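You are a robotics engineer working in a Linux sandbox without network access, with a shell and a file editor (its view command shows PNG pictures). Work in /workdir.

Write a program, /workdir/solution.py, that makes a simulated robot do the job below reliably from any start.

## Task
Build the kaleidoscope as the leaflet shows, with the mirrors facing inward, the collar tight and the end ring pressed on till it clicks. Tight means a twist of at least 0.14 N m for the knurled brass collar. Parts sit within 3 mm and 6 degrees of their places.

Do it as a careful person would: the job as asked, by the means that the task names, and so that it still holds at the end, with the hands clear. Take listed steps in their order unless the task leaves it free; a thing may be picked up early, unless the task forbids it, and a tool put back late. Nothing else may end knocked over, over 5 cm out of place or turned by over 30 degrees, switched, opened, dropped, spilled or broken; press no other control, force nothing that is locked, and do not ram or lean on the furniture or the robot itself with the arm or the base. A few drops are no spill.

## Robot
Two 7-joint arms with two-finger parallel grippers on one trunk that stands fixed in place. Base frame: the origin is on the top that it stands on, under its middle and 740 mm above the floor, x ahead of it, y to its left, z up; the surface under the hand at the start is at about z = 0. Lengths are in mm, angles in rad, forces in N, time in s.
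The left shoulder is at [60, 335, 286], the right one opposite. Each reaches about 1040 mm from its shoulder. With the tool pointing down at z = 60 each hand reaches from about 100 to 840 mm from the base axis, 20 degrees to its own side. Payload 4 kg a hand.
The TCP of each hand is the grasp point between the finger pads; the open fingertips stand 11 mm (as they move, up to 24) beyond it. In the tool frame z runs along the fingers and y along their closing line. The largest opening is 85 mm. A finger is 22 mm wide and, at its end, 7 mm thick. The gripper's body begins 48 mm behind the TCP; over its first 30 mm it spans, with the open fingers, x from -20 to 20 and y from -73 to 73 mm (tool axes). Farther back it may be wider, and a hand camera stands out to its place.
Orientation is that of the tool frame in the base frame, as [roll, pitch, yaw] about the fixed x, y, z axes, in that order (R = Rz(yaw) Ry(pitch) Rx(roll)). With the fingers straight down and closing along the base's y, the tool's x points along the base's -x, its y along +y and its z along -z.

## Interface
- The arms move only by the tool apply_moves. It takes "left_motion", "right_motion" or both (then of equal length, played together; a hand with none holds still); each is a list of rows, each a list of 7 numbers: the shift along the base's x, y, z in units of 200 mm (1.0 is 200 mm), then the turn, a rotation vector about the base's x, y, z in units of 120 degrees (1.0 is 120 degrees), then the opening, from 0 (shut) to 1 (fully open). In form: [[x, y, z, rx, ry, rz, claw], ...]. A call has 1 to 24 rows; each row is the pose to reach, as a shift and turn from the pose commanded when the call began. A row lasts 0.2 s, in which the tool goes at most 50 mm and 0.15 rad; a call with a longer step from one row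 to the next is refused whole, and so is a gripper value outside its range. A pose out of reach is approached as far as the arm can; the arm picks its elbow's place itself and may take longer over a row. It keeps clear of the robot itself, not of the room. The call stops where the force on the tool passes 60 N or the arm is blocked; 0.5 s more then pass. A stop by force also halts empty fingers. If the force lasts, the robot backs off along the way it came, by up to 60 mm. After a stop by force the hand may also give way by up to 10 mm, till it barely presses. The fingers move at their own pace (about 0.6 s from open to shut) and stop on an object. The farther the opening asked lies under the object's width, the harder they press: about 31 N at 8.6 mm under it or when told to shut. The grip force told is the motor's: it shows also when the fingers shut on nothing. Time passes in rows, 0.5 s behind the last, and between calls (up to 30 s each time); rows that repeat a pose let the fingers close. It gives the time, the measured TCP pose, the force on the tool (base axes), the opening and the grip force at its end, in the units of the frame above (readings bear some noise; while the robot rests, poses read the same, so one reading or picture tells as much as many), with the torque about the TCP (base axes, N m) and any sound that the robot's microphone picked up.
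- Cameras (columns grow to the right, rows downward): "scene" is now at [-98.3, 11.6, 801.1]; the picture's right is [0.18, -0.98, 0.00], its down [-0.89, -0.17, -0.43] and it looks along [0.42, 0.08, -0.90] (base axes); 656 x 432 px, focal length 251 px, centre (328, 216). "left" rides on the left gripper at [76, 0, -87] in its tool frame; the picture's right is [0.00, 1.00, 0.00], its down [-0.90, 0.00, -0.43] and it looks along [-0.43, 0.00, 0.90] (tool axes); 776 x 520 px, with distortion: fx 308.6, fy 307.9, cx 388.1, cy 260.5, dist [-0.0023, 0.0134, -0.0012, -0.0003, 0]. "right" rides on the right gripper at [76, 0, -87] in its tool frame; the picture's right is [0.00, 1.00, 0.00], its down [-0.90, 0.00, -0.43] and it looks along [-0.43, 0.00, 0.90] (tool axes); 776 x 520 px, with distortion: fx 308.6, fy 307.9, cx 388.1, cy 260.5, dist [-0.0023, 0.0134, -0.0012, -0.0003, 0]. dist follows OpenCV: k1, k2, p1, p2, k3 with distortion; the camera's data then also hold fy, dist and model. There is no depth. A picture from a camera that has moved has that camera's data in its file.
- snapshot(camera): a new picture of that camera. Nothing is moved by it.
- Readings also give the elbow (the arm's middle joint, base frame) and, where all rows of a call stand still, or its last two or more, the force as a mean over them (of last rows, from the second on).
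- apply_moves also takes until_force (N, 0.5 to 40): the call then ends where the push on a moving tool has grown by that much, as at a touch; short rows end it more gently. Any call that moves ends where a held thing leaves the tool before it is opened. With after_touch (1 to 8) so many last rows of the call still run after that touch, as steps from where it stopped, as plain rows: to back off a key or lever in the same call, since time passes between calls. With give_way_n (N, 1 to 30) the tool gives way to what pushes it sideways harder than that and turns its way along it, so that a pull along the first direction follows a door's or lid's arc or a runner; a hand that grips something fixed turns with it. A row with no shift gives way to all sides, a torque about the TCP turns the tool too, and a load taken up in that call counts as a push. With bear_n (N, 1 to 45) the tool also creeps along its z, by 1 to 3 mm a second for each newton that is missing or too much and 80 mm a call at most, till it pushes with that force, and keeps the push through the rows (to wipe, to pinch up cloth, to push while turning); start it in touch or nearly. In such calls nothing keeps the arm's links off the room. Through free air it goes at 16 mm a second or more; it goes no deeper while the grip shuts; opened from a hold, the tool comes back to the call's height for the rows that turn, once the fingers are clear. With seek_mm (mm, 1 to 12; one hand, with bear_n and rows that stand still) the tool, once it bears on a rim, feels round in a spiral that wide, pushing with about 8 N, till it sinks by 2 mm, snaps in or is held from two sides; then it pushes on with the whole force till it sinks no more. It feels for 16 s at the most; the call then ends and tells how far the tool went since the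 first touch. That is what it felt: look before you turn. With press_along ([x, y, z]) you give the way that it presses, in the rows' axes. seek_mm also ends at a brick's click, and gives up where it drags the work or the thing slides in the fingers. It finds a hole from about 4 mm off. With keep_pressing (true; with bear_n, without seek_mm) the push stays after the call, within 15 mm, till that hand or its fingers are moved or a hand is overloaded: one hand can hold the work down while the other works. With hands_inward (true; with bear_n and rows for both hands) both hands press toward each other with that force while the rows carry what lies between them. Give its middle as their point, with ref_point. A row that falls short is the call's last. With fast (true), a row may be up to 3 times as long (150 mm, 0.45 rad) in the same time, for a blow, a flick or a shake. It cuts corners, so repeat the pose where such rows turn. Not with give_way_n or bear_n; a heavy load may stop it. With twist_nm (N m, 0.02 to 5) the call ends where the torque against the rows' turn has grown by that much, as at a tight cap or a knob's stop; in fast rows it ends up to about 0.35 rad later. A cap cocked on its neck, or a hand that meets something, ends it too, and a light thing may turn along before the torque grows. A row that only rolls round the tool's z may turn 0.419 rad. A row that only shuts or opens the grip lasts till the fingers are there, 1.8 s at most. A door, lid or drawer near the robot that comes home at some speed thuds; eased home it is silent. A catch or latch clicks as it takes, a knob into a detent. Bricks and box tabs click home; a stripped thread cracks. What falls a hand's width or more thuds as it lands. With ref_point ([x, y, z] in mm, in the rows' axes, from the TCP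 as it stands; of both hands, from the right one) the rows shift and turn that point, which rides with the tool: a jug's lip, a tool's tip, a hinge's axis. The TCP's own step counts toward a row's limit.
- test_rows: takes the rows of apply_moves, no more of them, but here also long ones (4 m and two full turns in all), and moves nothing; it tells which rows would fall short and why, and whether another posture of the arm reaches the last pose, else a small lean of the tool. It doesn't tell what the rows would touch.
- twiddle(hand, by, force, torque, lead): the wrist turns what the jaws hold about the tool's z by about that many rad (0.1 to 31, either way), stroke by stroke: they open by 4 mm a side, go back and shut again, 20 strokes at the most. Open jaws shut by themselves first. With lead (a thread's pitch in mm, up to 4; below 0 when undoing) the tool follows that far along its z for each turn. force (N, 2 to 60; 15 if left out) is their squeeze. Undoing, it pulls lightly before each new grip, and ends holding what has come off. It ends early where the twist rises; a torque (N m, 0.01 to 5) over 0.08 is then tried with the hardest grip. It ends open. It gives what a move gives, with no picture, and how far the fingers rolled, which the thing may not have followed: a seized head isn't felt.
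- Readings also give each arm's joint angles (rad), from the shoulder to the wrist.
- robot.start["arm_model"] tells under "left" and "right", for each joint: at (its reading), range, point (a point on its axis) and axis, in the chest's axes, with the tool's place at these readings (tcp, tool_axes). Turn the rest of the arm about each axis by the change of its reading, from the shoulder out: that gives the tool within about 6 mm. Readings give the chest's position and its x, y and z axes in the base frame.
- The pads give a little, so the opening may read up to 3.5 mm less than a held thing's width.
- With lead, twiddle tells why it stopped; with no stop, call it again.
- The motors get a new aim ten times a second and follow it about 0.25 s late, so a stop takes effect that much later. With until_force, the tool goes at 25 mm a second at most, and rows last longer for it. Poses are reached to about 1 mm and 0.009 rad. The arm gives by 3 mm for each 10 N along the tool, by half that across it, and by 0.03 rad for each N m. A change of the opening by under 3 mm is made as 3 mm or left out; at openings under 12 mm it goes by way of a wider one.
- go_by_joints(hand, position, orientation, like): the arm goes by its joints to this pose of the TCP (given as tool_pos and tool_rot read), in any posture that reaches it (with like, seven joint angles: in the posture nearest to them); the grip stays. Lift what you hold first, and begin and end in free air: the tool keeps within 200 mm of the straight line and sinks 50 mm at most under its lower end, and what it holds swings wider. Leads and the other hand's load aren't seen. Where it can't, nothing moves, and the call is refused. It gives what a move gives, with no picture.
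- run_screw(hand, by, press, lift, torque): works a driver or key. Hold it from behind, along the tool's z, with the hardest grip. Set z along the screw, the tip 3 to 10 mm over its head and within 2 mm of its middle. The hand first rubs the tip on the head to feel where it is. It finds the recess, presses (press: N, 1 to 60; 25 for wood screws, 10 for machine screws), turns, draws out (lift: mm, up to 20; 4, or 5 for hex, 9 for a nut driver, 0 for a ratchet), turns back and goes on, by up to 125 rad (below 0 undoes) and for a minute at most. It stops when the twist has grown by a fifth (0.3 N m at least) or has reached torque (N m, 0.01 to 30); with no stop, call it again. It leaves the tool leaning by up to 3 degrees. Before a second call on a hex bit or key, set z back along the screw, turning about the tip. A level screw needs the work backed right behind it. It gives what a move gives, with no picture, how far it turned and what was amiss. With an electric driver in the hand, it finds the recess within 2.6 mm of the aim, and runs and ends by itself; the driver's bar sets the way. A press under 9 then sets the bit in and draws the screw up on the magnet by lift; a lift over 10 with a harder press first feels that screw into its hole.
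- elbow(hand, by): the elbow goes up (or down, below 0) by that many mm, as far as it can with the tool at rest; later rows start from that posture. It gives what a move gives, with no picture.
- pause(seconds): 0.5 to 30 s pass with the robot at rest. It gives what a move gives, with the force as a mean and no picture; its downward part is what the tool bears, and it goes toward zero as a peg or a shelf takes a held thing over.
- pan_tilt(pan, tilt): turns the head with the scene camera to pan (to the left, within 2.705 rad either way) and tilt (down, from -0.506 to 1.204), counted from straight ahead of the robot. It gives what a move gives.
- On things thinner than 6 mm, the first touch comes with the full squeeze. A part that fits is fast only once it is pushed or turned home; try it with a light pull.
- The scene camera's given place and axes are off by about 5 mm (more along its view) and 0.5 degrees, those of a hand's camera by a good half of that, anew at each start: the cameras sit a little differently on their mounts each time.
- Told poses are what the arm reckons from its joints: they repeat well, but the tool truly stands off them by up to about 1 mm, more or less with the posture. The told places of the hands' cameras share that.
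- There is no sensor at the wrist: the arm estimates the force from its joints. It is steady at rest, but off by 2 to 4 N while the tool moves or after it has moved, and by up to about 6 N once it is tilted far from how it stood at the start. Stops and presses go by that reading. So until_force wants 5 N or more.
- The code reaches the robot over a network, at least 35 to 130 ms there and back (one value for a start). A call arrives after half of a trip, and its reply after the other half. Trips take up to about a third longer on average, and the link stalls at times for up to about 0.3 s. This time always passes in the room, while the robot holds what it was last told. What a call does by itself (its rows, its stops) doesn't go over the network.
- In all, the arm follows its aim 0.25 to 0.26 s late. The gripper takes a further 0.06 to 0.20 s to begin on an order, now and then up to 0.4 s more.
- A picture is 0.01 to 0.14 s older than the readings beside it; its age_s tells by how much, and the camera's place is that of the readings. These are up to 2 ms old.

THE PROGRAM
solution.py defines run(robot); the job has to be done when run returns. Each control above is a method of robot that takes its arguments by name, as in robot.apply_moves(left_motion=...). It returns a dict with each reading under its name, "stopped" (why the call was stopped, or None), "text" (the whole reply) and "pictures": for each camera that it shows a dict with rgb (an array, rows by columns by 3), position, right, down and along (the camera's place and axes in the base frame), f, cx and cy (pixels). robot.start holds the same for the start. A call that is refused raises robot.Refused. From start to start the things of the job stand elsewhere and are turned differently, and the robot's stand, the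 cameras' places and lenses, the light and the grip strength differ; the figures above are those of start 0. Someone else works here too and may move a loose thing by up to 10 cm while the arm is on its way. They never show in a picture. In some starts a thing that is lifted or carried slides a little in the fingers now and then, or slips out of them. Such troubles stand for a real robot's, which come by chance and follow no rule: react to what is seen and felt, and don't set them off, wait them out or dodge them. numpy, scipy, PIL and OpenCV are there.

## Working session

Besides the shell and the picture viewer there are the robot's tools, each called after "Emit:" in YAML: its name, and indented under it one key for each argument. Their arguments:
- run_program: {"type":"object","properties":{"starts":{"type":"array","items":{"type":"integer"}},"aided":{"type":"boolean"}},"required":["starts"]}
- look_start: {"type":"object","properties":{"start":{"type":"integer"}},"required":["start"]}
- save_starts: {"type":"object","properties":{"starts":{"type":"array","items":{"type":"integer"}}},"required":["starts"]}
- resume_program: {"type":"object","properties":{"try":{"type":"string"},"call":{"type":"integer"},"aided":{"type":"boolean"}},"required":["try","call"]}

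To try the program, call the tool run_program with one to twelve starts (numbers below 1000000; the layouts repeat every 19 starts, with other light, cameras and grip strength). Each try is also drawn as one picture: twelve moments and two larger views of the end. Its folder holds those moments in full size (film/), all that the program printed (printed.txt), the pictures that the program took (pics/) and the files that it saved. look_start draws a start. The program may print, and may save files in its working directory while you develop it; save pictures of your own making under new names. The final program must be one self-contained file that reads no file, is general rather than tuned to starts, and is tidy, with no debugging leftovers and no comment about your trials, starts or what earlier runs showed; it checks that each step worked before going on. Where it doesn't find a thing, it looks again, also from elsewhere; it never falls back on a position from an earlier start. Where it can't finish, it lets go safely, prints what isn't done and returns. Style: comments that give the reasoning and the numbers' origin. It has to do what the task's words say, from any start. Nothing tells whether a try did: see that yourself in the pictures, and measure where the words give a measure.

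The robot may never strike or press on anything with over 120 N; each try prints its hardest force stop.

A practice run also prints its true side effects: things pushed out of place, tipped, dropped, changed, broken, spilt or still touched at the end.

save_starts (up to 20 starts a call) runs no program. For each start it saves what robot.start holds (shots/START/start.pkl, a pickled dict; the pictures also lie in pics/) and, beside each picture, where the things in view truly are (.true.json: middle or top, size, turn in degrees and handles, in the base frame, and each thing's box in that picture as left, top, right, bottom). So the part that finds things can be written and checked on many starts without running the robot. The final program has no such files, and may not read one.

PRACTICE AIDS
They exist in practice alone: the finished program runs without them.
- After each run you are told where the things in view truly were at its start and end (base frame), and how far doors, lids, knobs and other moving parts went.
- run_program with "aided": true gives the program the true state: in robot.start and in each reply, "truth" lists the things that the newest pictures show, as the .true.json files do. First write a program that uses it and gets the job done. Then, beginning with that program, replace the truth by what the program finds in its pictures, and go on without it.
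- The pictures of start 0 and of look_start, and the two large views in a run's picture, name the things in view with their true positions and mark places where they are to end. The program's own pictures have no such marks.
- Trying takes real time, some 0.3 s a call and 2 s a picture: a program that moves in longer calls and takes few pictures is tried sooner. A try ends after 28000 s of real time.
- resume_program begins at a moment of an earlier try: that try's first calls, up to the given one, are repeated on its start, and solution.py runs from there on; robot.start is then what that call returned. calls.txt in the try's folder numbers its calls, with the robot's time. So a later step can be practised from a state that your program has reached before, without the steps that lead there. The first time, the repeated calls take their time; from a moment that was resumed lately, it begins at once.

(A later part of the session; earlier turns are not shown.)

Emit:
resume_program:
  try: "runs/025_start2"
  call: 148

```text
start 2: the program ran to its end; ended at 530 s after 123 calls; force stops 0; side effects: none; picture: runs/026_start2/film.png
truly, at the start (base frame, mm): mirror strip middle [165.0, -65.0, 81.0], turned -90.0 degrees; mirror strip middle [165.0, -130.0, 81.0], turned -90.0 degrees; mirror strip middle [165.0, -195.0, 81.0], turned -90.0 degrees; frosted round pane middle [260.0, -415.0, 40.0], turned 0.0 degrees; knurled brass collar middle [270.0, -130.0, 35.0], turned 0.0 degrees; red end ring middle [260.0, -510.0, 32.0], turned 0.0 degrees; kaleidoscope leaflet middle [483.0, -409.0, 133.0], turned -94.0 degrees
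truly, at the end (base frame, mm): mirror strip middle [179.0, -300.0, 93.0], turned 91.0 degrees; mirror strip middle [197.0, -310.0, 93.0], turned -149.0 degrees; mirror strip middle [196.0, -290.0, 93.0], turned -29.0 degrees; clear round pane middle [191.0, -301.0, 159.0], turned 44.0 degrees; glass chip dish middle [191.0, -300.0, 169.0], turned 1.0 degrees; frosted round pane middle [191.0, -300.0, 177.0], turned 123.0 degrees; knurled brass collar middle [190.0, -300.0, 150.0], turned -180.0 degrees; red end ring middle [190.0, -300.0, 172.0], turned 79.0 degrees; kaleidoscope barrel middle [190.0, -300.0, 81.0], turned -89.0 degrees; kaleidoscope work board middle [225.0, -300.0, 24.0], turned -90.0 degrees; kaleidoscope leaflet middle [483.0, -409.0, 133.0], turned -94.0 degrees; checked cloth middle [293.0, 225.0, 21.0], its own corners [[407.0, 249.0, 1.0], [330.0, 149.0, 1.0], [250.0, 213.0, 31.0], [277.0, 357.0, 1.0]], 27% lying open
07 -0.01  0.2 ] 
#251 R t502 n24 uf8 [ 191.  -299.3  202. ] az-44.9 tl-0.0 roll122 q7 114 sw8 [ 31. -18.  12. 142.   5.  56.] F [1.0, 1.3, -1.9] w 56.8 TOUCH
#252 R t503 n1 [ 191.4 -299.1  226.7] az-44.9 tl0.1 roll122 q7 113 sw9 [ 31. -21.  11. 138.   5.  63.] F [0.7, 0.0, -3.1] w 56.8
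#253 R t504 n2 [ 222.1 -330.7  230.3] az-44.9 tl-0.0 roll135 q7 123 sw12 [ 29. -18.  21. 135.   7.  62.] F [1.2, 0.9, -2.1] w 56.8
#254 snap right
    fit_round [ 190.92 -298.57  175.  ] q1.00 g0.44 d [0.03 0.57] 
    fit_held q0.82 d [-1.    0.77  0.3 ] tilt 7.3 
#255 R t506 n2 [ 191.  -298.2  217. ] az-45.0 tl0.2 roll121 q7 113 sw9 [ 31. -21.  12. 140.   5.  60.] F [-0.5, 0.8, -0.1] w 56.8
    settle #258 err [-0.13 -0.12  0.6 ] 
#259 R t514 n24 uf8 [ 191.2 -299.8  189.4] az-45.0 tl-0.0 roll122 q7 114 sw8 [ 31. -17.  13. 144.   5.  53.] F [-1.1, 0.7, 1.8] w 56.8 TOUCH
    land_part bottom 163.0 (landing 161.3) [0.5s]
#260 R t515 n1 [ 191.1 -299.8  189.3] az-45.0 tl-0.0 roll122 q7 114 sw8 [ 31. -17.  13. 144.   5.  53.] F [0.3, 1.5, -0.6] w 66.9
#261 R t516 n1 [ 191.1 -299.5  217. ] az-45.0 tl-0.0 roll122 q7 113 sw9 [ 31. -20.  12. 139.   5.  60.] F [0.4, 1.7, -1.4] w 66.9
#262 R t517 n1 [ 190.9 -298.5  216.9] az-45.0 tl-0.0 roll121 q7 113 sw9 [ 31. -20.  12. 139.   5.  60.] F [-0.3, 1.1, -2.1] w 44.8
    settle #263 err [-0.13 -0.07 -0.35] 
#264 R t521 n11 uf5 [ 191.7 -298.1  206.5] az-45.0 tl-0.0 roll121 q7 113 sw8 [ 31. -19.  12. 141.   5.  58.] F [0.7, 0.7, -0.2] w 44.8 TOUCH
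#265 R t524 n10 [ 192.7 -297.6  205.2] az-45.0 tl-0.2 roll122 q7 113 sw8 [ 31. -18.  13. 141.   4.  57.] F [-1.0, 2.2, 21.0] w 43.5 heard: snap
#266 R t525 n3 [ 191.3 -298.2  211.7] az-44.9 tl-0.1 roll122 q7 113 sw9 [ 31. -19.  12. 140.   5.  59.] F [-0.5, 1.1, -0.6] w 41.2 stopped in row 3 (right hand): the held thing left the tool; the commanded pose is now the measured one
#267 R t526 n1 [ 190.7 -298.5  237.1] az-44.9 tl-0.1 roll122 q7 112 sw10 [ 31. -22.  11. 136.   5.  65.] F [1.8, -0.7, -1.7] w 45.2
#268 R t528 n2 [ 210.  -329.8  246. ] az-60.3 tl0.0 roll120 q7 107 sw13 [ 25. -21.  17. 134.   6.  67.] F [1.9, 0.6, -0.8] w 45.2
#269 snap right
    fit_round [ 190.81 -298.89  160.  ] q1.00 g0.07 d [-0.11 -0.32] 
The kaleidoscope is built.
#270 R t528 n1 [ 209.6 -329.6  245.8] az-60.2 tl0.2 roll119 q7 107 sw12 [ 25. -21.  16. 134.   6.  66.] F [1.9, 0.6, -1.0] w 45.2
#271 R t530 n2 [ 208.8 -330.1  290.6] az-60.1 tl0.2 roll120 q7 107 sw14 [ 25. -24.  14. 126.   6.  76.] F [0.0, 0.9, -1.9] w 45.2
```

```bash
cd /workdir; sed 's/\[[ 0-9.-]*\] F/F/' runs/026_start2/printed.txt | cut -c1-190 | head -130
```

```text
=== step 6 after call 148
    plan_part clear pane cost 40 right tilt 25 pick 135 put 195 [0.6s]
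#149 L t343 n1 [ 181.1 -264.2  229.7] az-254.9 tl0.1 roll4 q7 -7 sw-8  F [0.9, 0.1, 0.0] w 69.9
#150 L t344 n4 [ 163.2 -178.8  289.9] az-254.9 tl-0.1 roll4 q7 -7 sw-7  F [0.0, 0.2, 0.2] w 69.9
#151 L t347 n7 [109.8  84.8 289.7] az-254.9 tl-0.0 roll4 q7 -1 sw1  F [-1.0, -1.2, 1.6] w 69.9
    make_way MOVED 
#152 R t350 n10 [ 189.7 -273.6  290. ] az-269.9 tl0.0 roll-113 q7 -94 sw-18 F [0.0, 1.0, 0.7] w 85.1
#153 snap right
#154 R t352 elbow [ 190.  -273.6  290.3] az-269.9 tl0.1 roll-113 q7 -105 sw-6 F [-0.3, 0.1, -0.8] w 85.1 right hand out of reach, approached as far as the arm can: row 1
#155 R t353 n3 [ 194.2 -232.7  200.9] az-255.1 tl-0.2 roll-111 q7 -103 sw-5 F [1.4, 1.1, 0.9] w 85.1
#156 snap right
#157 R t357 n14 [ 195.6 -348.4  209.9] az-149.9 tl-0.2 roll38 q7 16 sw21 F [0.7, 2.2, -1.2] w 85.1
#158 snap right
#159 R t358 elbow [ 195.8 -348.4  209.8] az-150.1 tl-0.0 roll38 q7 21 sw15 F [0.7, 1.0, -1.0] w 85.1 right hand out of reach, approached as far as the arm can: row 1
#160 R t361 n10 [ 142.7 -254.3  258.7] az-180.0 tl11.9 roll-27 q7 -24 sw-1 F [1.9, 0.3, -0.6] w 85.1
#161 snap right
#162 R t366 n17 [ 216.1 -308.2  200.5] az-59.9 tl-0.0 roll112 q7 95 sw15 F [1.0, 1.3, -2.0] w 85.1
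#163 snap right
#164 R t368 n3 [ 182.8 -364.3  280.5] az-74.9 tl0.2 roll120 q7 105 sw17 F [1.3, 2.8, -0.6] w 85.1
#165 snap right
    calibrate [-0.26  0.77 -2.28] [3.99 0.31 0.34] [ 190.89 -299.13  135.  ] 0.22
        [ 190.79 -297.2   130.  ] q0.65 g-0.02
        [ 190.98 -298.66  135.  ] q1.00 g-0.25
        [ 188.92 -299.59  130.  ] q0.89 g0.21
        [ 188.41 -300.1   130.  ] q0.85 g0.16
        [ 191.34 -298.89  135.  ] q0.92 g-0.31
        [ 191.56 -300.13  130.  ] q0.72 g-0.01 
    plan_part clear pane cost 36 right tilt 25 pick 165 put 210 
#166 R t374 n22 [ 172.9 -414.8  175.7] az-195.1 tl25.1 roll11 q7 10 sw0 F [0.1, 0.9, -0.4] w 60.0
#167 R t375 n2 [ 172.7 -415.6  105.5] az-194.9 tl25.1 roll12 q7 8 sw-0 F [1.2, 1.4, -1.0] w 60.0
#168 snap right
    spot clear pane [ 170.68 -414.49   38.  ] q0.75 g-0.05 board [ -20.4  -115.32   38.  ] 
#169 R t378 n9 uf6 [ 173.1 -415.1   62.4] az-194.9 tl24.9 roll11 q7 7 sw-1 F [1.3, 0.7, -0.6] w 60.0
    settle #171 err [-0.41 -0.12  0.1 ] 
#172 R t382 n1 [ 173.3 -415.1   61.2] az-194.9 tl24.8 roll11 q7 7 sw-1 F [1.3, -0.6, 0.8] w 43.1
#173 R t383 n3 [ 173.7 -415.3  105.8] az-194.9 tl24.8 roll11 q7 8 sw-0 F [1.2, 0.0, -0.5] w 43.1
#174 R t386 n9 [ 153.1 -320.2  214.8] az-149.7 tl25.2 roll10 q7 9 sw0 F [2.1, 0.1, -2.3] w 43.1
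#175 snap right
    fit_round [ 190.31 -299.51  135.  ] q1.00 g0.09 d [-0.58 -0.37] 
    fit_held q0.62 d [-0.4   0.1   0.77] tilt 1.5 
#176 R t387 n2 [ 193.4 -297.7  200.9] az-149.8 tl24.8 roll9 q7 4 sw4 F [0.9, 0.3, -1.0] w 43.1
    settle #179 err [0.01 0.13 0.2 ] 
#180 R t394 n11 uf8 [ 192.8 -298.4  189.7] az-150.0 tl24.7 roll9 q7 3 sw4 F [0.7, 1.1, 0.2] w 43.1 TOUCH
    land_part bottom 166.5 (landing 166.5) 
#181 R t395 n1 [ 192.8 -298.4  189.7] az-150.0 tl24.8 roll9 q7 3 sw4 F [0.9, 0.8, -0.8] w 54.0
#182 R t396 n1 [ 192.6 -298.4  214.5] az-150.0 tl24.6 roll9 q7 5 sw3 F [2.2, 0.2, -1.8] w 54.0
#183 R t399 n11 [ 199.5 -333.7  228.3] az-74.8 tl0.4 roll106 q7 100 sw7 F [1.2, 2.2, -1.3] w 54.0
#184 snap right
    fit_round [ 191.   -299.47  157.3 ] q0.83 g-0.07 d [0.69 0.04] 
=== step 7 after call 184
    plan_part chip dish cost 32 right tilt 25 pick 210 put 210 [0.6s]
#185 R t404 n15 [ 171.7 -508.6   94.8] az-150.1 tl25.2 roll56 q7 33 sw-5 F [1.4, -0.1, -0.7] w 67.3
#186 snap right
    spot chip dish [ 170.82 -509.79   20.  ] q0.74 g-0.06 board [ -20.43 -210.62   20.  ] 
#187 R t406 n9 uf6 [ 172.5 -509.7   50.3] az-150.0 tl25.1 roll57 q7 27 sw-8 F [1.0, 1.3, -1.2] w 67.3
    settle #188 err [-0.24  0.15  0.12] 
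#189 R t409 n1 [ 172.1 -509.2   50.1] az-150.1 tl25.0 roll57 q7 27 sw-9 F [0.3, 1.0, -0.9] w 50.0
#190 R t410 n3 [ 172.5 -509.    95.3] az-150.1 tl24.9 roll57 q7 33 sw-5 F [2.0, 2.0, -2.3] w 50.0
#191 R t416 n22 [ 152.8 -321.2  220.1] az-150.2 tl25.2 roll10 q7 9 sw0 F [2.5, -0.3, -1.4] w 50.0
#192 snap right
    fit_round [ 190.52 -299.47  157.3 ] q0.65 g-0.09 d [-0.37 -0.34] 
    fit_held q0.67 d [-0.84 -0.33  0.54] tilt 0.6 
#193 R t417 n2 [ 191.7 -298.6  207.1] az-149.7 tl24.9 roll9 q7 6 sw2 F [2.2, 0.3, -0.9] w 50.0
    settle #194 err [ 0.06 -0.15  0.4 ] 
#195 R t422 n16 uf8 [ 191.2 -298.9  190.5] az-149.8 tl24.9 roll9 q7 5 sw3 F [0.5, 1.0, -1.7] w 50.0 TOUCH
    land_part bottom 160.4 (landing 160.5) [0.6s]
#196 R t423 n1 [ 191.2 -298.9  190.5] az-149.8 tl24.9 roll9 q7 5 sw3 F [0.4, 0.9, -2.2] w 61.2
#197 R t424 n1 [ 191.5 -298.8  215.4] az-149.7 tl24.7 roll9 q7 6 sw2 F [2.2, 0.5, -1.6] w 61.2
#198 R t427 n11 [ 199.9 -333.9  240.3] az-74.9 tl-0.1 roll107 q7 95 sw13 F [0.8, 1.3, -1.2] w 61.2
#199 snap right
    fit_round [ 189.92 -299.02  160.5 ] q0.85 g0.09 d [-0.59  0.46] 
=== step 8 after call 199
    plan_part frosted pane cost 10 right tilt 5 pick 195 put 315 
#200 R t431 n16 [ 259.5 -415.4  103.7] az-165.2 tl5.4 roll34 q7 38 sw-3 F [1.1, 0.4, 0.4] w 61.2
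#201 snap right
    spot frosted pane [ 261.12 -414.27   38.  ] q1.00 g0.07 board [  70.04 -115.25   38.  ] 
#202 R t434 n9 uf6 [ 260.8 -413.7   59.8] az-165.1 tl5.3 roll33 q7 42 sw-4 F [1.1, 0.2, -0.5] w 61.2
    settle #205 err [-0.45 -0.06 -0.09] 
#206 R t440 n1 [ 261.  -414.3   59.6] az-165.1 tl5.2 roll34 q7 42 sw-4 F [0.9, 0.3, -2.4] w 43.5
#207 R t441 n3 [ 260.3 -414.5  105.1] az-165.1 tl5.2 roll34 q7 38 sw-3 F [1.1, 0.4, -0.9] w 43.5
#208 R t446 n20 [ 222.9 -331.   224.3] az-44.8 tl4.8 roll128 q7 117 sw9 F [0.5, 1.2, -1.0] w 43.5
#209 snap right
    fit_round [ 190.11 -299.37  160.5 ] q0.94 g0.12 d [-0.77 -0.23] 
    fit_held q1.00 d [ 1.35  1.   -0.33] tilt 0.6 
#210 R t447 n2 [ 190.2 -299.3  211.3] az-45.0 tl5.3 roll110 q7 106 sw2 F [0.7, 0.4, -1.2] w 43.5
    settle #219 err [ 0.16  0.07 -0.1 ] 
#220 R t460 n11 uf8 [ 190.3 -299.7  200.4] az-45.0 tl5.0 roll111 q7 106 sw3 F [-0.7, 2.7, 0.4] w 43.5 TOUCH
    land_part bottom 178.8 (landing 178.2) 
#221 R t462 n1 [ 190.2 -299.7  200.3] az-45.0 tl5.0 roll111 q7 106 sw3 F [-0.3, 2.9, -1.2] w 54.3
#222 R t462 n1 [ 190.1 -300.   225.9] az-44.9 tl5.0 roll111 q7 107 sw3 F [-0.2, 1.0, -1.0] w 54.3
#223 R t464 n5 [ 199.7 -333.4  240.8] az-75.1 tl0.2 roll106 q7 96 sw10 F [1.0, 0.1, -1.1] w 54.3
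#224 snap right
    fit_round [ 190.89 -298.93  175.  ] q1.00 g0.54 d [0.78 0.44] 
=== step 9 after call 224
    plan_part end ring cost 6 right tilt 0 pick 240 put 315 
#225 R t467 n6 [ 260.5 -509.7   91.1] az-120.0 tl-0.2 roll102 q7 132 sw-12 F [0.1, 0.7, -2.1] w 73.2
#226 snap right
    spot end ring [ 260.93 -509.71   20.  ] q0.89 g-0.12 board [  69.68 -210.7    20.  ] 
#227 R t469 n9 uf6 [ 261.3 -509.5   47.1] az-120.0 tl-0.2 roll102 q7 142 sw-10 F [0.6, -0.1, -0.9] w 73.2
    settle #229 err [-0.09  0.26 -0.04] 
#230 R t474 n1 [ 261.2 -509.8   46.4] az-119.9 tl-0.2 roll102 q7 142 sw-10 F [-0.7, 0.4, -1.2] w 56.8
#231 R t475 n3 [ 261.  -509.4   92.2] az-120.0 tl-0.2 roll102 q7 131 sw-12 F [1.2, -0.5, -0.5] w 56.8
#232 R t478 n14 [ 222.3 -330.8  229.7] az-44.7 tl0.0 roll136 q7 123 sw12 F [0.9, 1.4, 0.3] w 56.8
#233 snap right
    fit_round [ 190.66 -299.21  175.  ] q1.00 g0.46 d [-0.22 -0.08] 
    fit_held q0.85 d [ 0.86  0.65 -0.11] tilt 0.1 
#234 R t480 n2 [ 190.6 -299.3  217.6] az-44.8 tl0.1 roll122 q7 114 sw8 F [0.9, 0.4, -1.5] w 56.8
    settle #238 err [ 0.22 -0.23  0.1 ] 
#239 R t487 n24 uf8 [ 190.3 -299.8  202.3] az-44.9 tl-0.1 roll122 q7 114 sw8 F [1.0, 1.5, -0.7] w 56.8 TOUCH
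#240 R t488 n1 [ 190.5 -299.6  227.8] az-44.8 tl-0.1 roll122 q7 114 sw9 F [-0.5, -0.4, -2.3] w 56.8
#241 R t489 n2 [ 223.1 -331.1  230.3] az-44.9 tl-0.0 roll135 q7 123 sw12 F [0.4, 1.3, -0.2] w 56.8
#242 snap right
    fit_round [ 191.13 -299.02  175.  ] q1.00 g0.46 d [0.24 0.12] 
    fit_held q0.85 d [0.04 0.92 0.07] tilt 2.3 
#243 R t491 n2 [ 190.7 -298.6  216.6] az-44.9 tl0.1 roll121 q7 113 sw8 F [2.3, -0.1, -1.1] w 56.8
    settle #250 err [-0.07 -0.01  0.2 ] 
#251 R t502 n24 uf8 [ 191.  -299.3  202. ] az-44.9 tl-0.0 roll122 q7 114 sw8 F [1.0, 1.3, -1.9] w 56.8 TOUCH
#252 R t503 n1 [ 191.4 -299.1  226.7] az-44.9 tl0.1 roll122 q7 113 sw9 F [0.7, 0.0, -3.1] w 56.8
#253 R t504 n2 [ 222.1 -330.7  230.3] az-44.9 tl-0.0 roll135 q7 123 sw12 F [1.2, 0.9, -2.1] w 56.8
#254 snap right
    fit_round [ 190.92 -298.57  175.  ] q1.00 g0.44 d [0.03 0.57] 
    fit_held q0.82 d [-1.    0.77  0.3 ] tilt 7.3 
#255 R t506 n2 [ 191.  -298.2  217. ] az-45.0 tl0.2 roll121 q7 113 sw9 F [-0.5, 0.8, -0.1] w 56.8
    settle #258 err [-0.13 -0.12  0.6 ] 
#259 R t514 n24 uf8 [ 191.2 -299.8  189.4] az-45.0 tl-0.0 roll122 q7 114 sw8 F [-1.1, 0.7, 1.8] w 56.8 TOUCH
    land_part bottom 163.0 (landing 161.3) [0.5s]
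#260 R t515 n1 [ 191.1 -299.8  189.3] az-45.0 tl-0.0 roll122 q7 114 sw8 F [0.3, 1.5, -0.6] w 66.9
#261 R t516 n1 [ 191.1 -299.5  217. ] az-45.0 tl-0.0 roll122 q7 113 sw9 F [0.4, 1.7, -1.4] w 66.9
#262 R t517 n1 [ 190.9 -298.5  216.9] az-45.0 tl-0.0 roll121 q7 113 sw9 F [-0.3, 1.1, -2.1] w 44.8
    settle #263 err [-0.13 -0.07 -0.35] 
```

View /workdir/runs/026_start2/film.png

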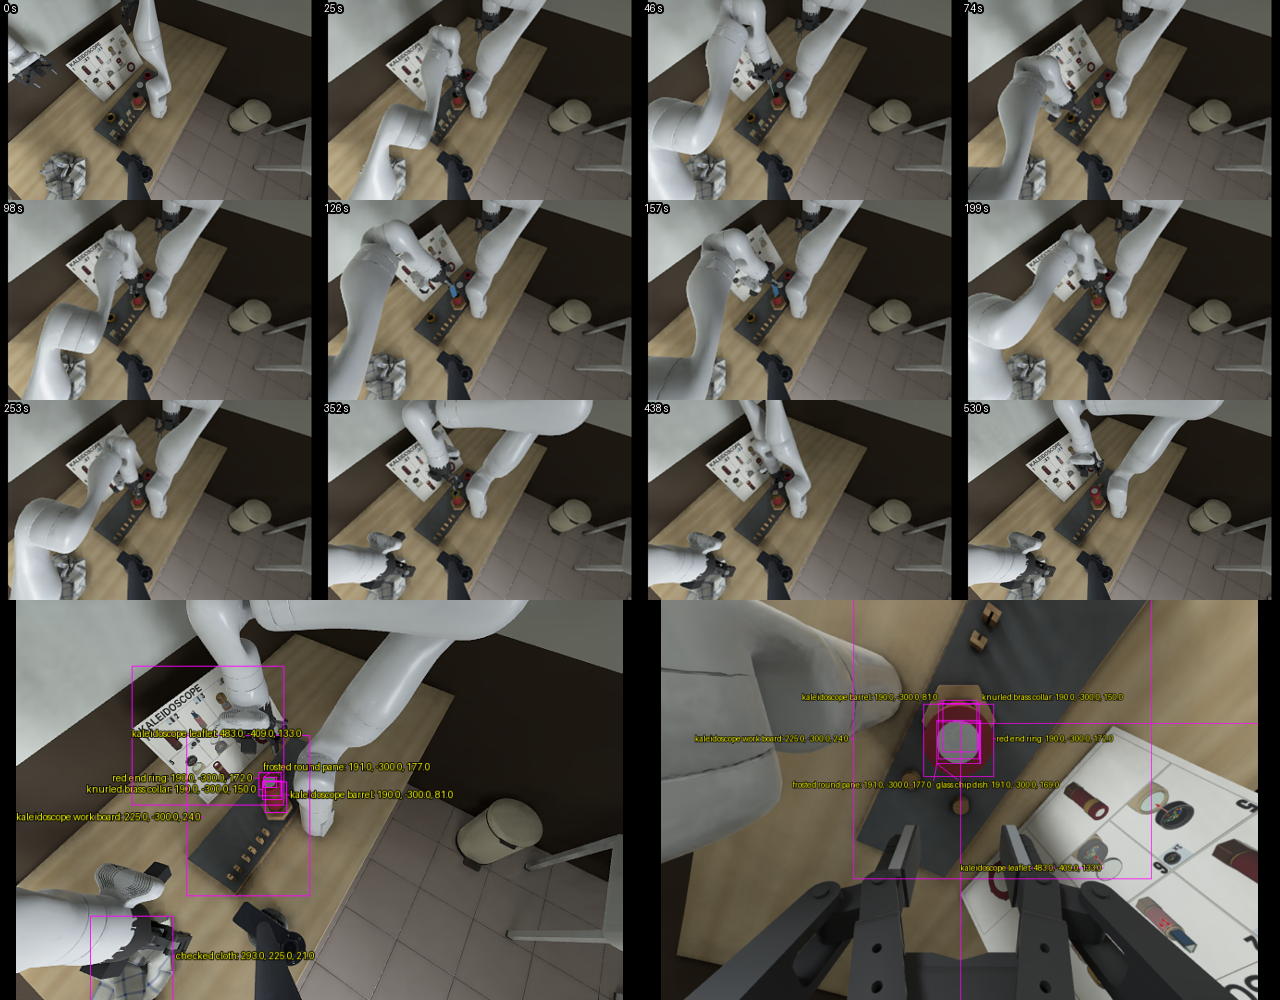

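```bash
cd /workdir && wc -l src/*.py && cat src/00_head.py src/05_parts.py src/10_view.py src/20_board.py
```

```text
   43 src/00_head.py
   48 src/05_parts.py
   59 src/10_view.py
   46 src/20_board.py
  270 src/30_arm.py
  180 src/40_space.py
  137 src/50_fit.py
  150 src/55_spot.py
  462 src/60_job.py
   98 src/95_dev.py
 1493 total
from itertools import product
from typing import NamedTuple

import cv2
import numpy as np
from scipy.ndimage import gaussian_filter1d
from scipy.optimize import least_squares
from scipy.spatial.transform import Rotation

UP = np.array([0.0, 0.0, 1.0])
BOARD_TOP = 20.0
BOARD_X, BOARD_Y = (-60.0, 130.0), (-280.0, 280.0)
RIM_Z, RIM_R = 142.0, 21.35
SLOT_RADIUS = 11.3
MIRROR_LENGTH, MIRROR_HALF, MIRROR_TOP = 122.0, 14.0, 142.0
RACK_X, RACK_YS, RACK_TOP = -25.0, (105.0, 170.0, 235.0), 50.0
SLOT_AIM = 11.5
MIRROR_SEATED, MIRROR_GRIP = 154.0, 15.0
PITCH, TIGHT = 1.5, 0.3
HOVER = 45.0
SHOULDER = 56.0
CAMERA = np.array([76.0, 0.0, -87.0])


def unit(degrees):
    """The level unit vector at this azimuth."""
    a = np.radians(degrees)
    return np.stack([np.cos(a), np.sin(a), 0 * a], -1)


def turn(degrees):
    """The rotation about the vertical by this angle."""
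    c, s = np.cos(np.radians(degrees)), np.sin(np.radians(degrees))
    return np.array([[c, -s, 0], [s, c, 0], [0, 0, 1.0]])


def wrap(degrees):
    return (degrees + 180) % 360 - 180


def azimuth(v):
    return np.degrees(np.arctan2(v[1], v[0]))


class Edge(NamedTuple):
    """A circular edge of a round thing."""
    radius: float
    height: float  # over the thing's bottom
    arc: str = "all"  # or only the "near" or "far" half, where it is the thing's silhouette
    sense: tuple = None  # colour weights that rise outward across it; None: any change of colour


class Part(NamedTuple):
    """A round part of the kit. Sizes are measured on the parts; places are in the board's frame."""
    name: str
    width: float
    height: float
    home: tuple  # where the board presents it: the first place to look
    marks: tuple  # rings (from radius, to radius, shade) that tell it from above
    edges: tuple  # its outline on the board and in the hand
    pinch: float  # height at which the pads hold it
    depth: float  # how far the fingertips' lowest corner reaches below that
    landing: float  # height of its bottom over the table when it meets the barrel's stack
    seat: float  # the same when it is fully home
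    seated: tuple  # its outline there


BRASS = (1, 0.6, -0.6)
GREEN = (-1, 1.5, -0.5)
LIGHTER, DARKER = (0.6, 0.6, 0.6), (-0.6, -0.6, -0.6)
RIM = (Edge(RIM_R, 0, "all", BRASS),)

COLLAR = Part("collar", 56, 30, (80, 170, 20), ((0, 11, "dark"), (19, 25, "brass"), (19, 25, "brass")),
              (Edge(16.8, 22.5, "all", BRASS), Edge(28.1, 0.9, "near", (-1, -0.3, 1.3))),
              16, 10, 139.5, 135.0, (Edge(16.8, 22.5, "all", (1, 0, -1)),))
CLEAR = Part("clear pane", 44, 3, (-20, -115, 38), ((15, 21, "glass"), (15, 21, "glass"), (26, 31, "not glass")),
             (Edge(22, 2.9, "far", (0, -1, 0)), Edge(22, 0.4, "near", (0, -1, 0))),
             1.5, 3.0, 166.5, 157.3, (Edge(22.2, 2.2, "all", (0.5, -1, -0.5)), Edge(17, 0, "all", (1, 0, -1))))
DISH = Part("chip dish", 50.5, 16.4, (-20, -210, 20), ((0, 12, "chips"), (20, 24, "dark"), (20, 24, "grey")),
            (Edge(25.2, 16.4, "far", LIGHTER), Edge(18.8, 14.2, "near", DARKER), Edge(18.8, 2.3, "far", DARKER)),
            11, 4.5, 160.5, 160.5,
            (Edge(25.2, 16.4, "far", LIGHTER), Edge(18.8, 14.2, "near", DARKER), Edge(18.8, 2.3, "far", DARKER)))
FROSTED = Part("frosted pane", 44, 4, (70, -115, 38), ((0, 19, "white"), (0, 19, "white"), (27, 32, "not white")),
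               (Edge(22.1, 3.2, "far", DARKER), Edge(22.1, 0.1, "near", DARKER)),
               2, 3.2, 178.2, 175.0, (Edge(21.7, 4.1, "all", DARKER),))
RING = Part("end ring", 57, 23.4, (70, -210, 20), ((0, 10, "not red"), (20, 27, "red"), (20, 27, "red")),
            (Edge(28.7, 23.3, "far", (-1.5, 1.5, 0)), Edge(28.8, 0, "near", (-1.5, 1.5, 0)),
             Edge(17.9, 23.3, "all", (1.5, -0.7, 0))),
            16, 9, 161.3, 160.0,
            (Edge(18, 23.4, "near", DARKER), Edge(18, 20.7, "far", DARKER), Edge(28.6, 23.4, "far", (-1, 2, 0))))
ROUND_PARTS = (COLLAR, CLEAR, DISH, FROSTED, RING)

class View:
    """A picture with its camera. `mount` corrects the told camera pose (shift, turn; camera axes)."""

    def __init__(self, picture, mount=np.zeros(6)):
        self.rgb = picture["rgb"].astype(np.float32)
        # The told axes are rounded, so take the nearest true rotation.
        u, _, vt = np.linalg.svd(np.array([picture[k] for k in ("right", "down", "along")], float).T)
        self.told = np.array(picture["position"], float), u @ vt
        self.focal = np.array([picture["f"], picture.get("fy", picture["f"])], float)
        self.centre = np.array([picture["cx"], picture["cy"]], float)
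        self.dist = np.array(picture.get("dist", [0] * 5), float)
        self.remount(mount)

    def remount(self, mount):
        place, axes = self.told
        self.place = place + axes @ mount[:3]
        self.axes = axes @ Rotation.from_rotvec(mount[3:]).as_matrix()
        return self

    def rays(self, points):
        """Directions to these points in the camera's axes; they do not depend on a later remount."""
        return (points - self.place) @ self.axes

    def on_level(self, rays, z):
        d = rays @ self.axes.T
        return self.place + d * ((z - self.place[2]) / d[..., 2:])

    def pixels(self, points):
        d = self.rays(np.asarray(points, float))
        depth = np.maximum(d[..., 2], 1e-3)
        x, y = np.clip(d[..., 0] / depth, -3, 3), np.clip(d[..., 1] / depth, -3, 3)
        k1, k2, p1, p2, k3 = self.dist
        r = x * x + y * y
        gain = 1 + np.minimum(r, 3) * (k1 + np.minimum(r, 3) * (k2 + k3 * np.minimum(r, 3)))
        x, y = x * gain + 2 * p1 * x * y + p2 * (r + 2 * x * x), y * gain + p1 * (r + 2 * y * y) + 2 * p2 * x * y
        return np.stack([x, y], -1) * self.focal + self.centre

    def shows(self, points):
        uv = self.pixels(points)
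        return ((uv >= 2) & (uv <= np.array(self.rgb.shape[1::-1]) - 3)).all(-1)

    def colours(self, points):
        """The colours at a 2-D array of base-frame points."""
        uv = self.pixels(points).astype(np.float32)
        return np.maximum(cv2.remap(self.rgb, uv[..., 0], uv[..., 1], cv2.INTER_CUBIC,
                                    borderMode=cv2.BORDER_REPLICATE), 0)


def logs(colours):
    """Log colours: light and colour cast become offsets. The 8 keeps the grain of dark pixels small."""
    return np.log(colours + 8)


def level_grid(centre, yaw, xs, ys, z):
    """Points [i, j] at xs[i], ys[j] in axes turned by yaw about `centre`, at height z."""
    return (np.array([centre[0], centre[1], z])
            + xs[:, None, None] * unit(yaw) + ys[None, :, None] * unit(yaw + 90))


def board_outline():
    """Points along the board's edge with their outward normals, in the board's frame."""
    (x0, x1), (y0, y1) = BOARD_X, BOARD_Y
    sides = [((x, y, BOARD_TOP), (n, 0, 0)) for x, n in ((x0, -1), (x1, 1)) for y in np.arange(y0 + 10, y1, 10)]
    ends = [((x, y, BOARD_TOP), (0, n, 0)) for y, n in ((y0, -1), (y1, 1)) for x in np.arange(x0 + 10, x1, 10)]
    return np.array(sides + ends, float).transpose(1, 0, 2)


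def warmth(colours):
    """High on the bright yellow wood, low on the dark grey mat."""
    return logs(colours) @ np.array([1.5, 0.0, -1.0], np.float32)


def find_board(view):
    """Barrel place, board yaw and a score (0..2) from a picture of the whole table.

    Every place and yaw is scored by the mat-to-wood step along the board's outline, plus the red of
    a barrel standing at that place, which also tells the board's two ends apart.
    """
    cell = 5.0
    span = np.arange(-1100, 1101, cell)
    yaws = np.arange(0, 360, 2.0)
    flat = level_grid((0, 0), 0, span, span, BOARD_TOP)
    wood = np.where(view.shows(flat), warmth(view.colours(flat)), np.nan).astype(np.float32)
    red = 0
    for z in (65, 85, 105, 125):
        axis = flat + (z - BOARD_TOP) * UP
        red = red + np.clip(logs(view.colours(axis)) @ [1, -1.5, 0.5] - 0.2, 0, 0.5) * view.shows(axis) / 2
    red = cv2.GaussianBlur(red.astype(np.float32), (0, 0), 2)
    cells = np.argwhere(red > 0.3)
    if not len(cells):
        return None, None, 0.0
    cells = cells[np.argsort(-red[tuple(cells.T)])[:1500]]
    points, normals = board_outline()[:, ::2, :2]
    wood = np.pad(wood, 70, constant_values=np.nan)
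    best = (None, None, 0.0)
    for yaw in yaws:
        inner, outer = (np.round((points + d * normals) @ turn(yaw)[:2, :2].T / cell).astype(int) + 70
                        + cells[:, None] for d in (-9, 9))
        step = wood[outer[..., 0], outer[..., 1]] - wood[inner[..., 0], inner[..., 1]]
        score = np.clip(np.nan_to_num(step) / 0.5, -0.5, 1).mean(1) * 1.5 + red[tuple(cells.T)] * 0.5
        k = np.argmax(score)
        if score[k] > best[2]:
            best = (span[cells[k]], yaw, score[k])
    return best
```

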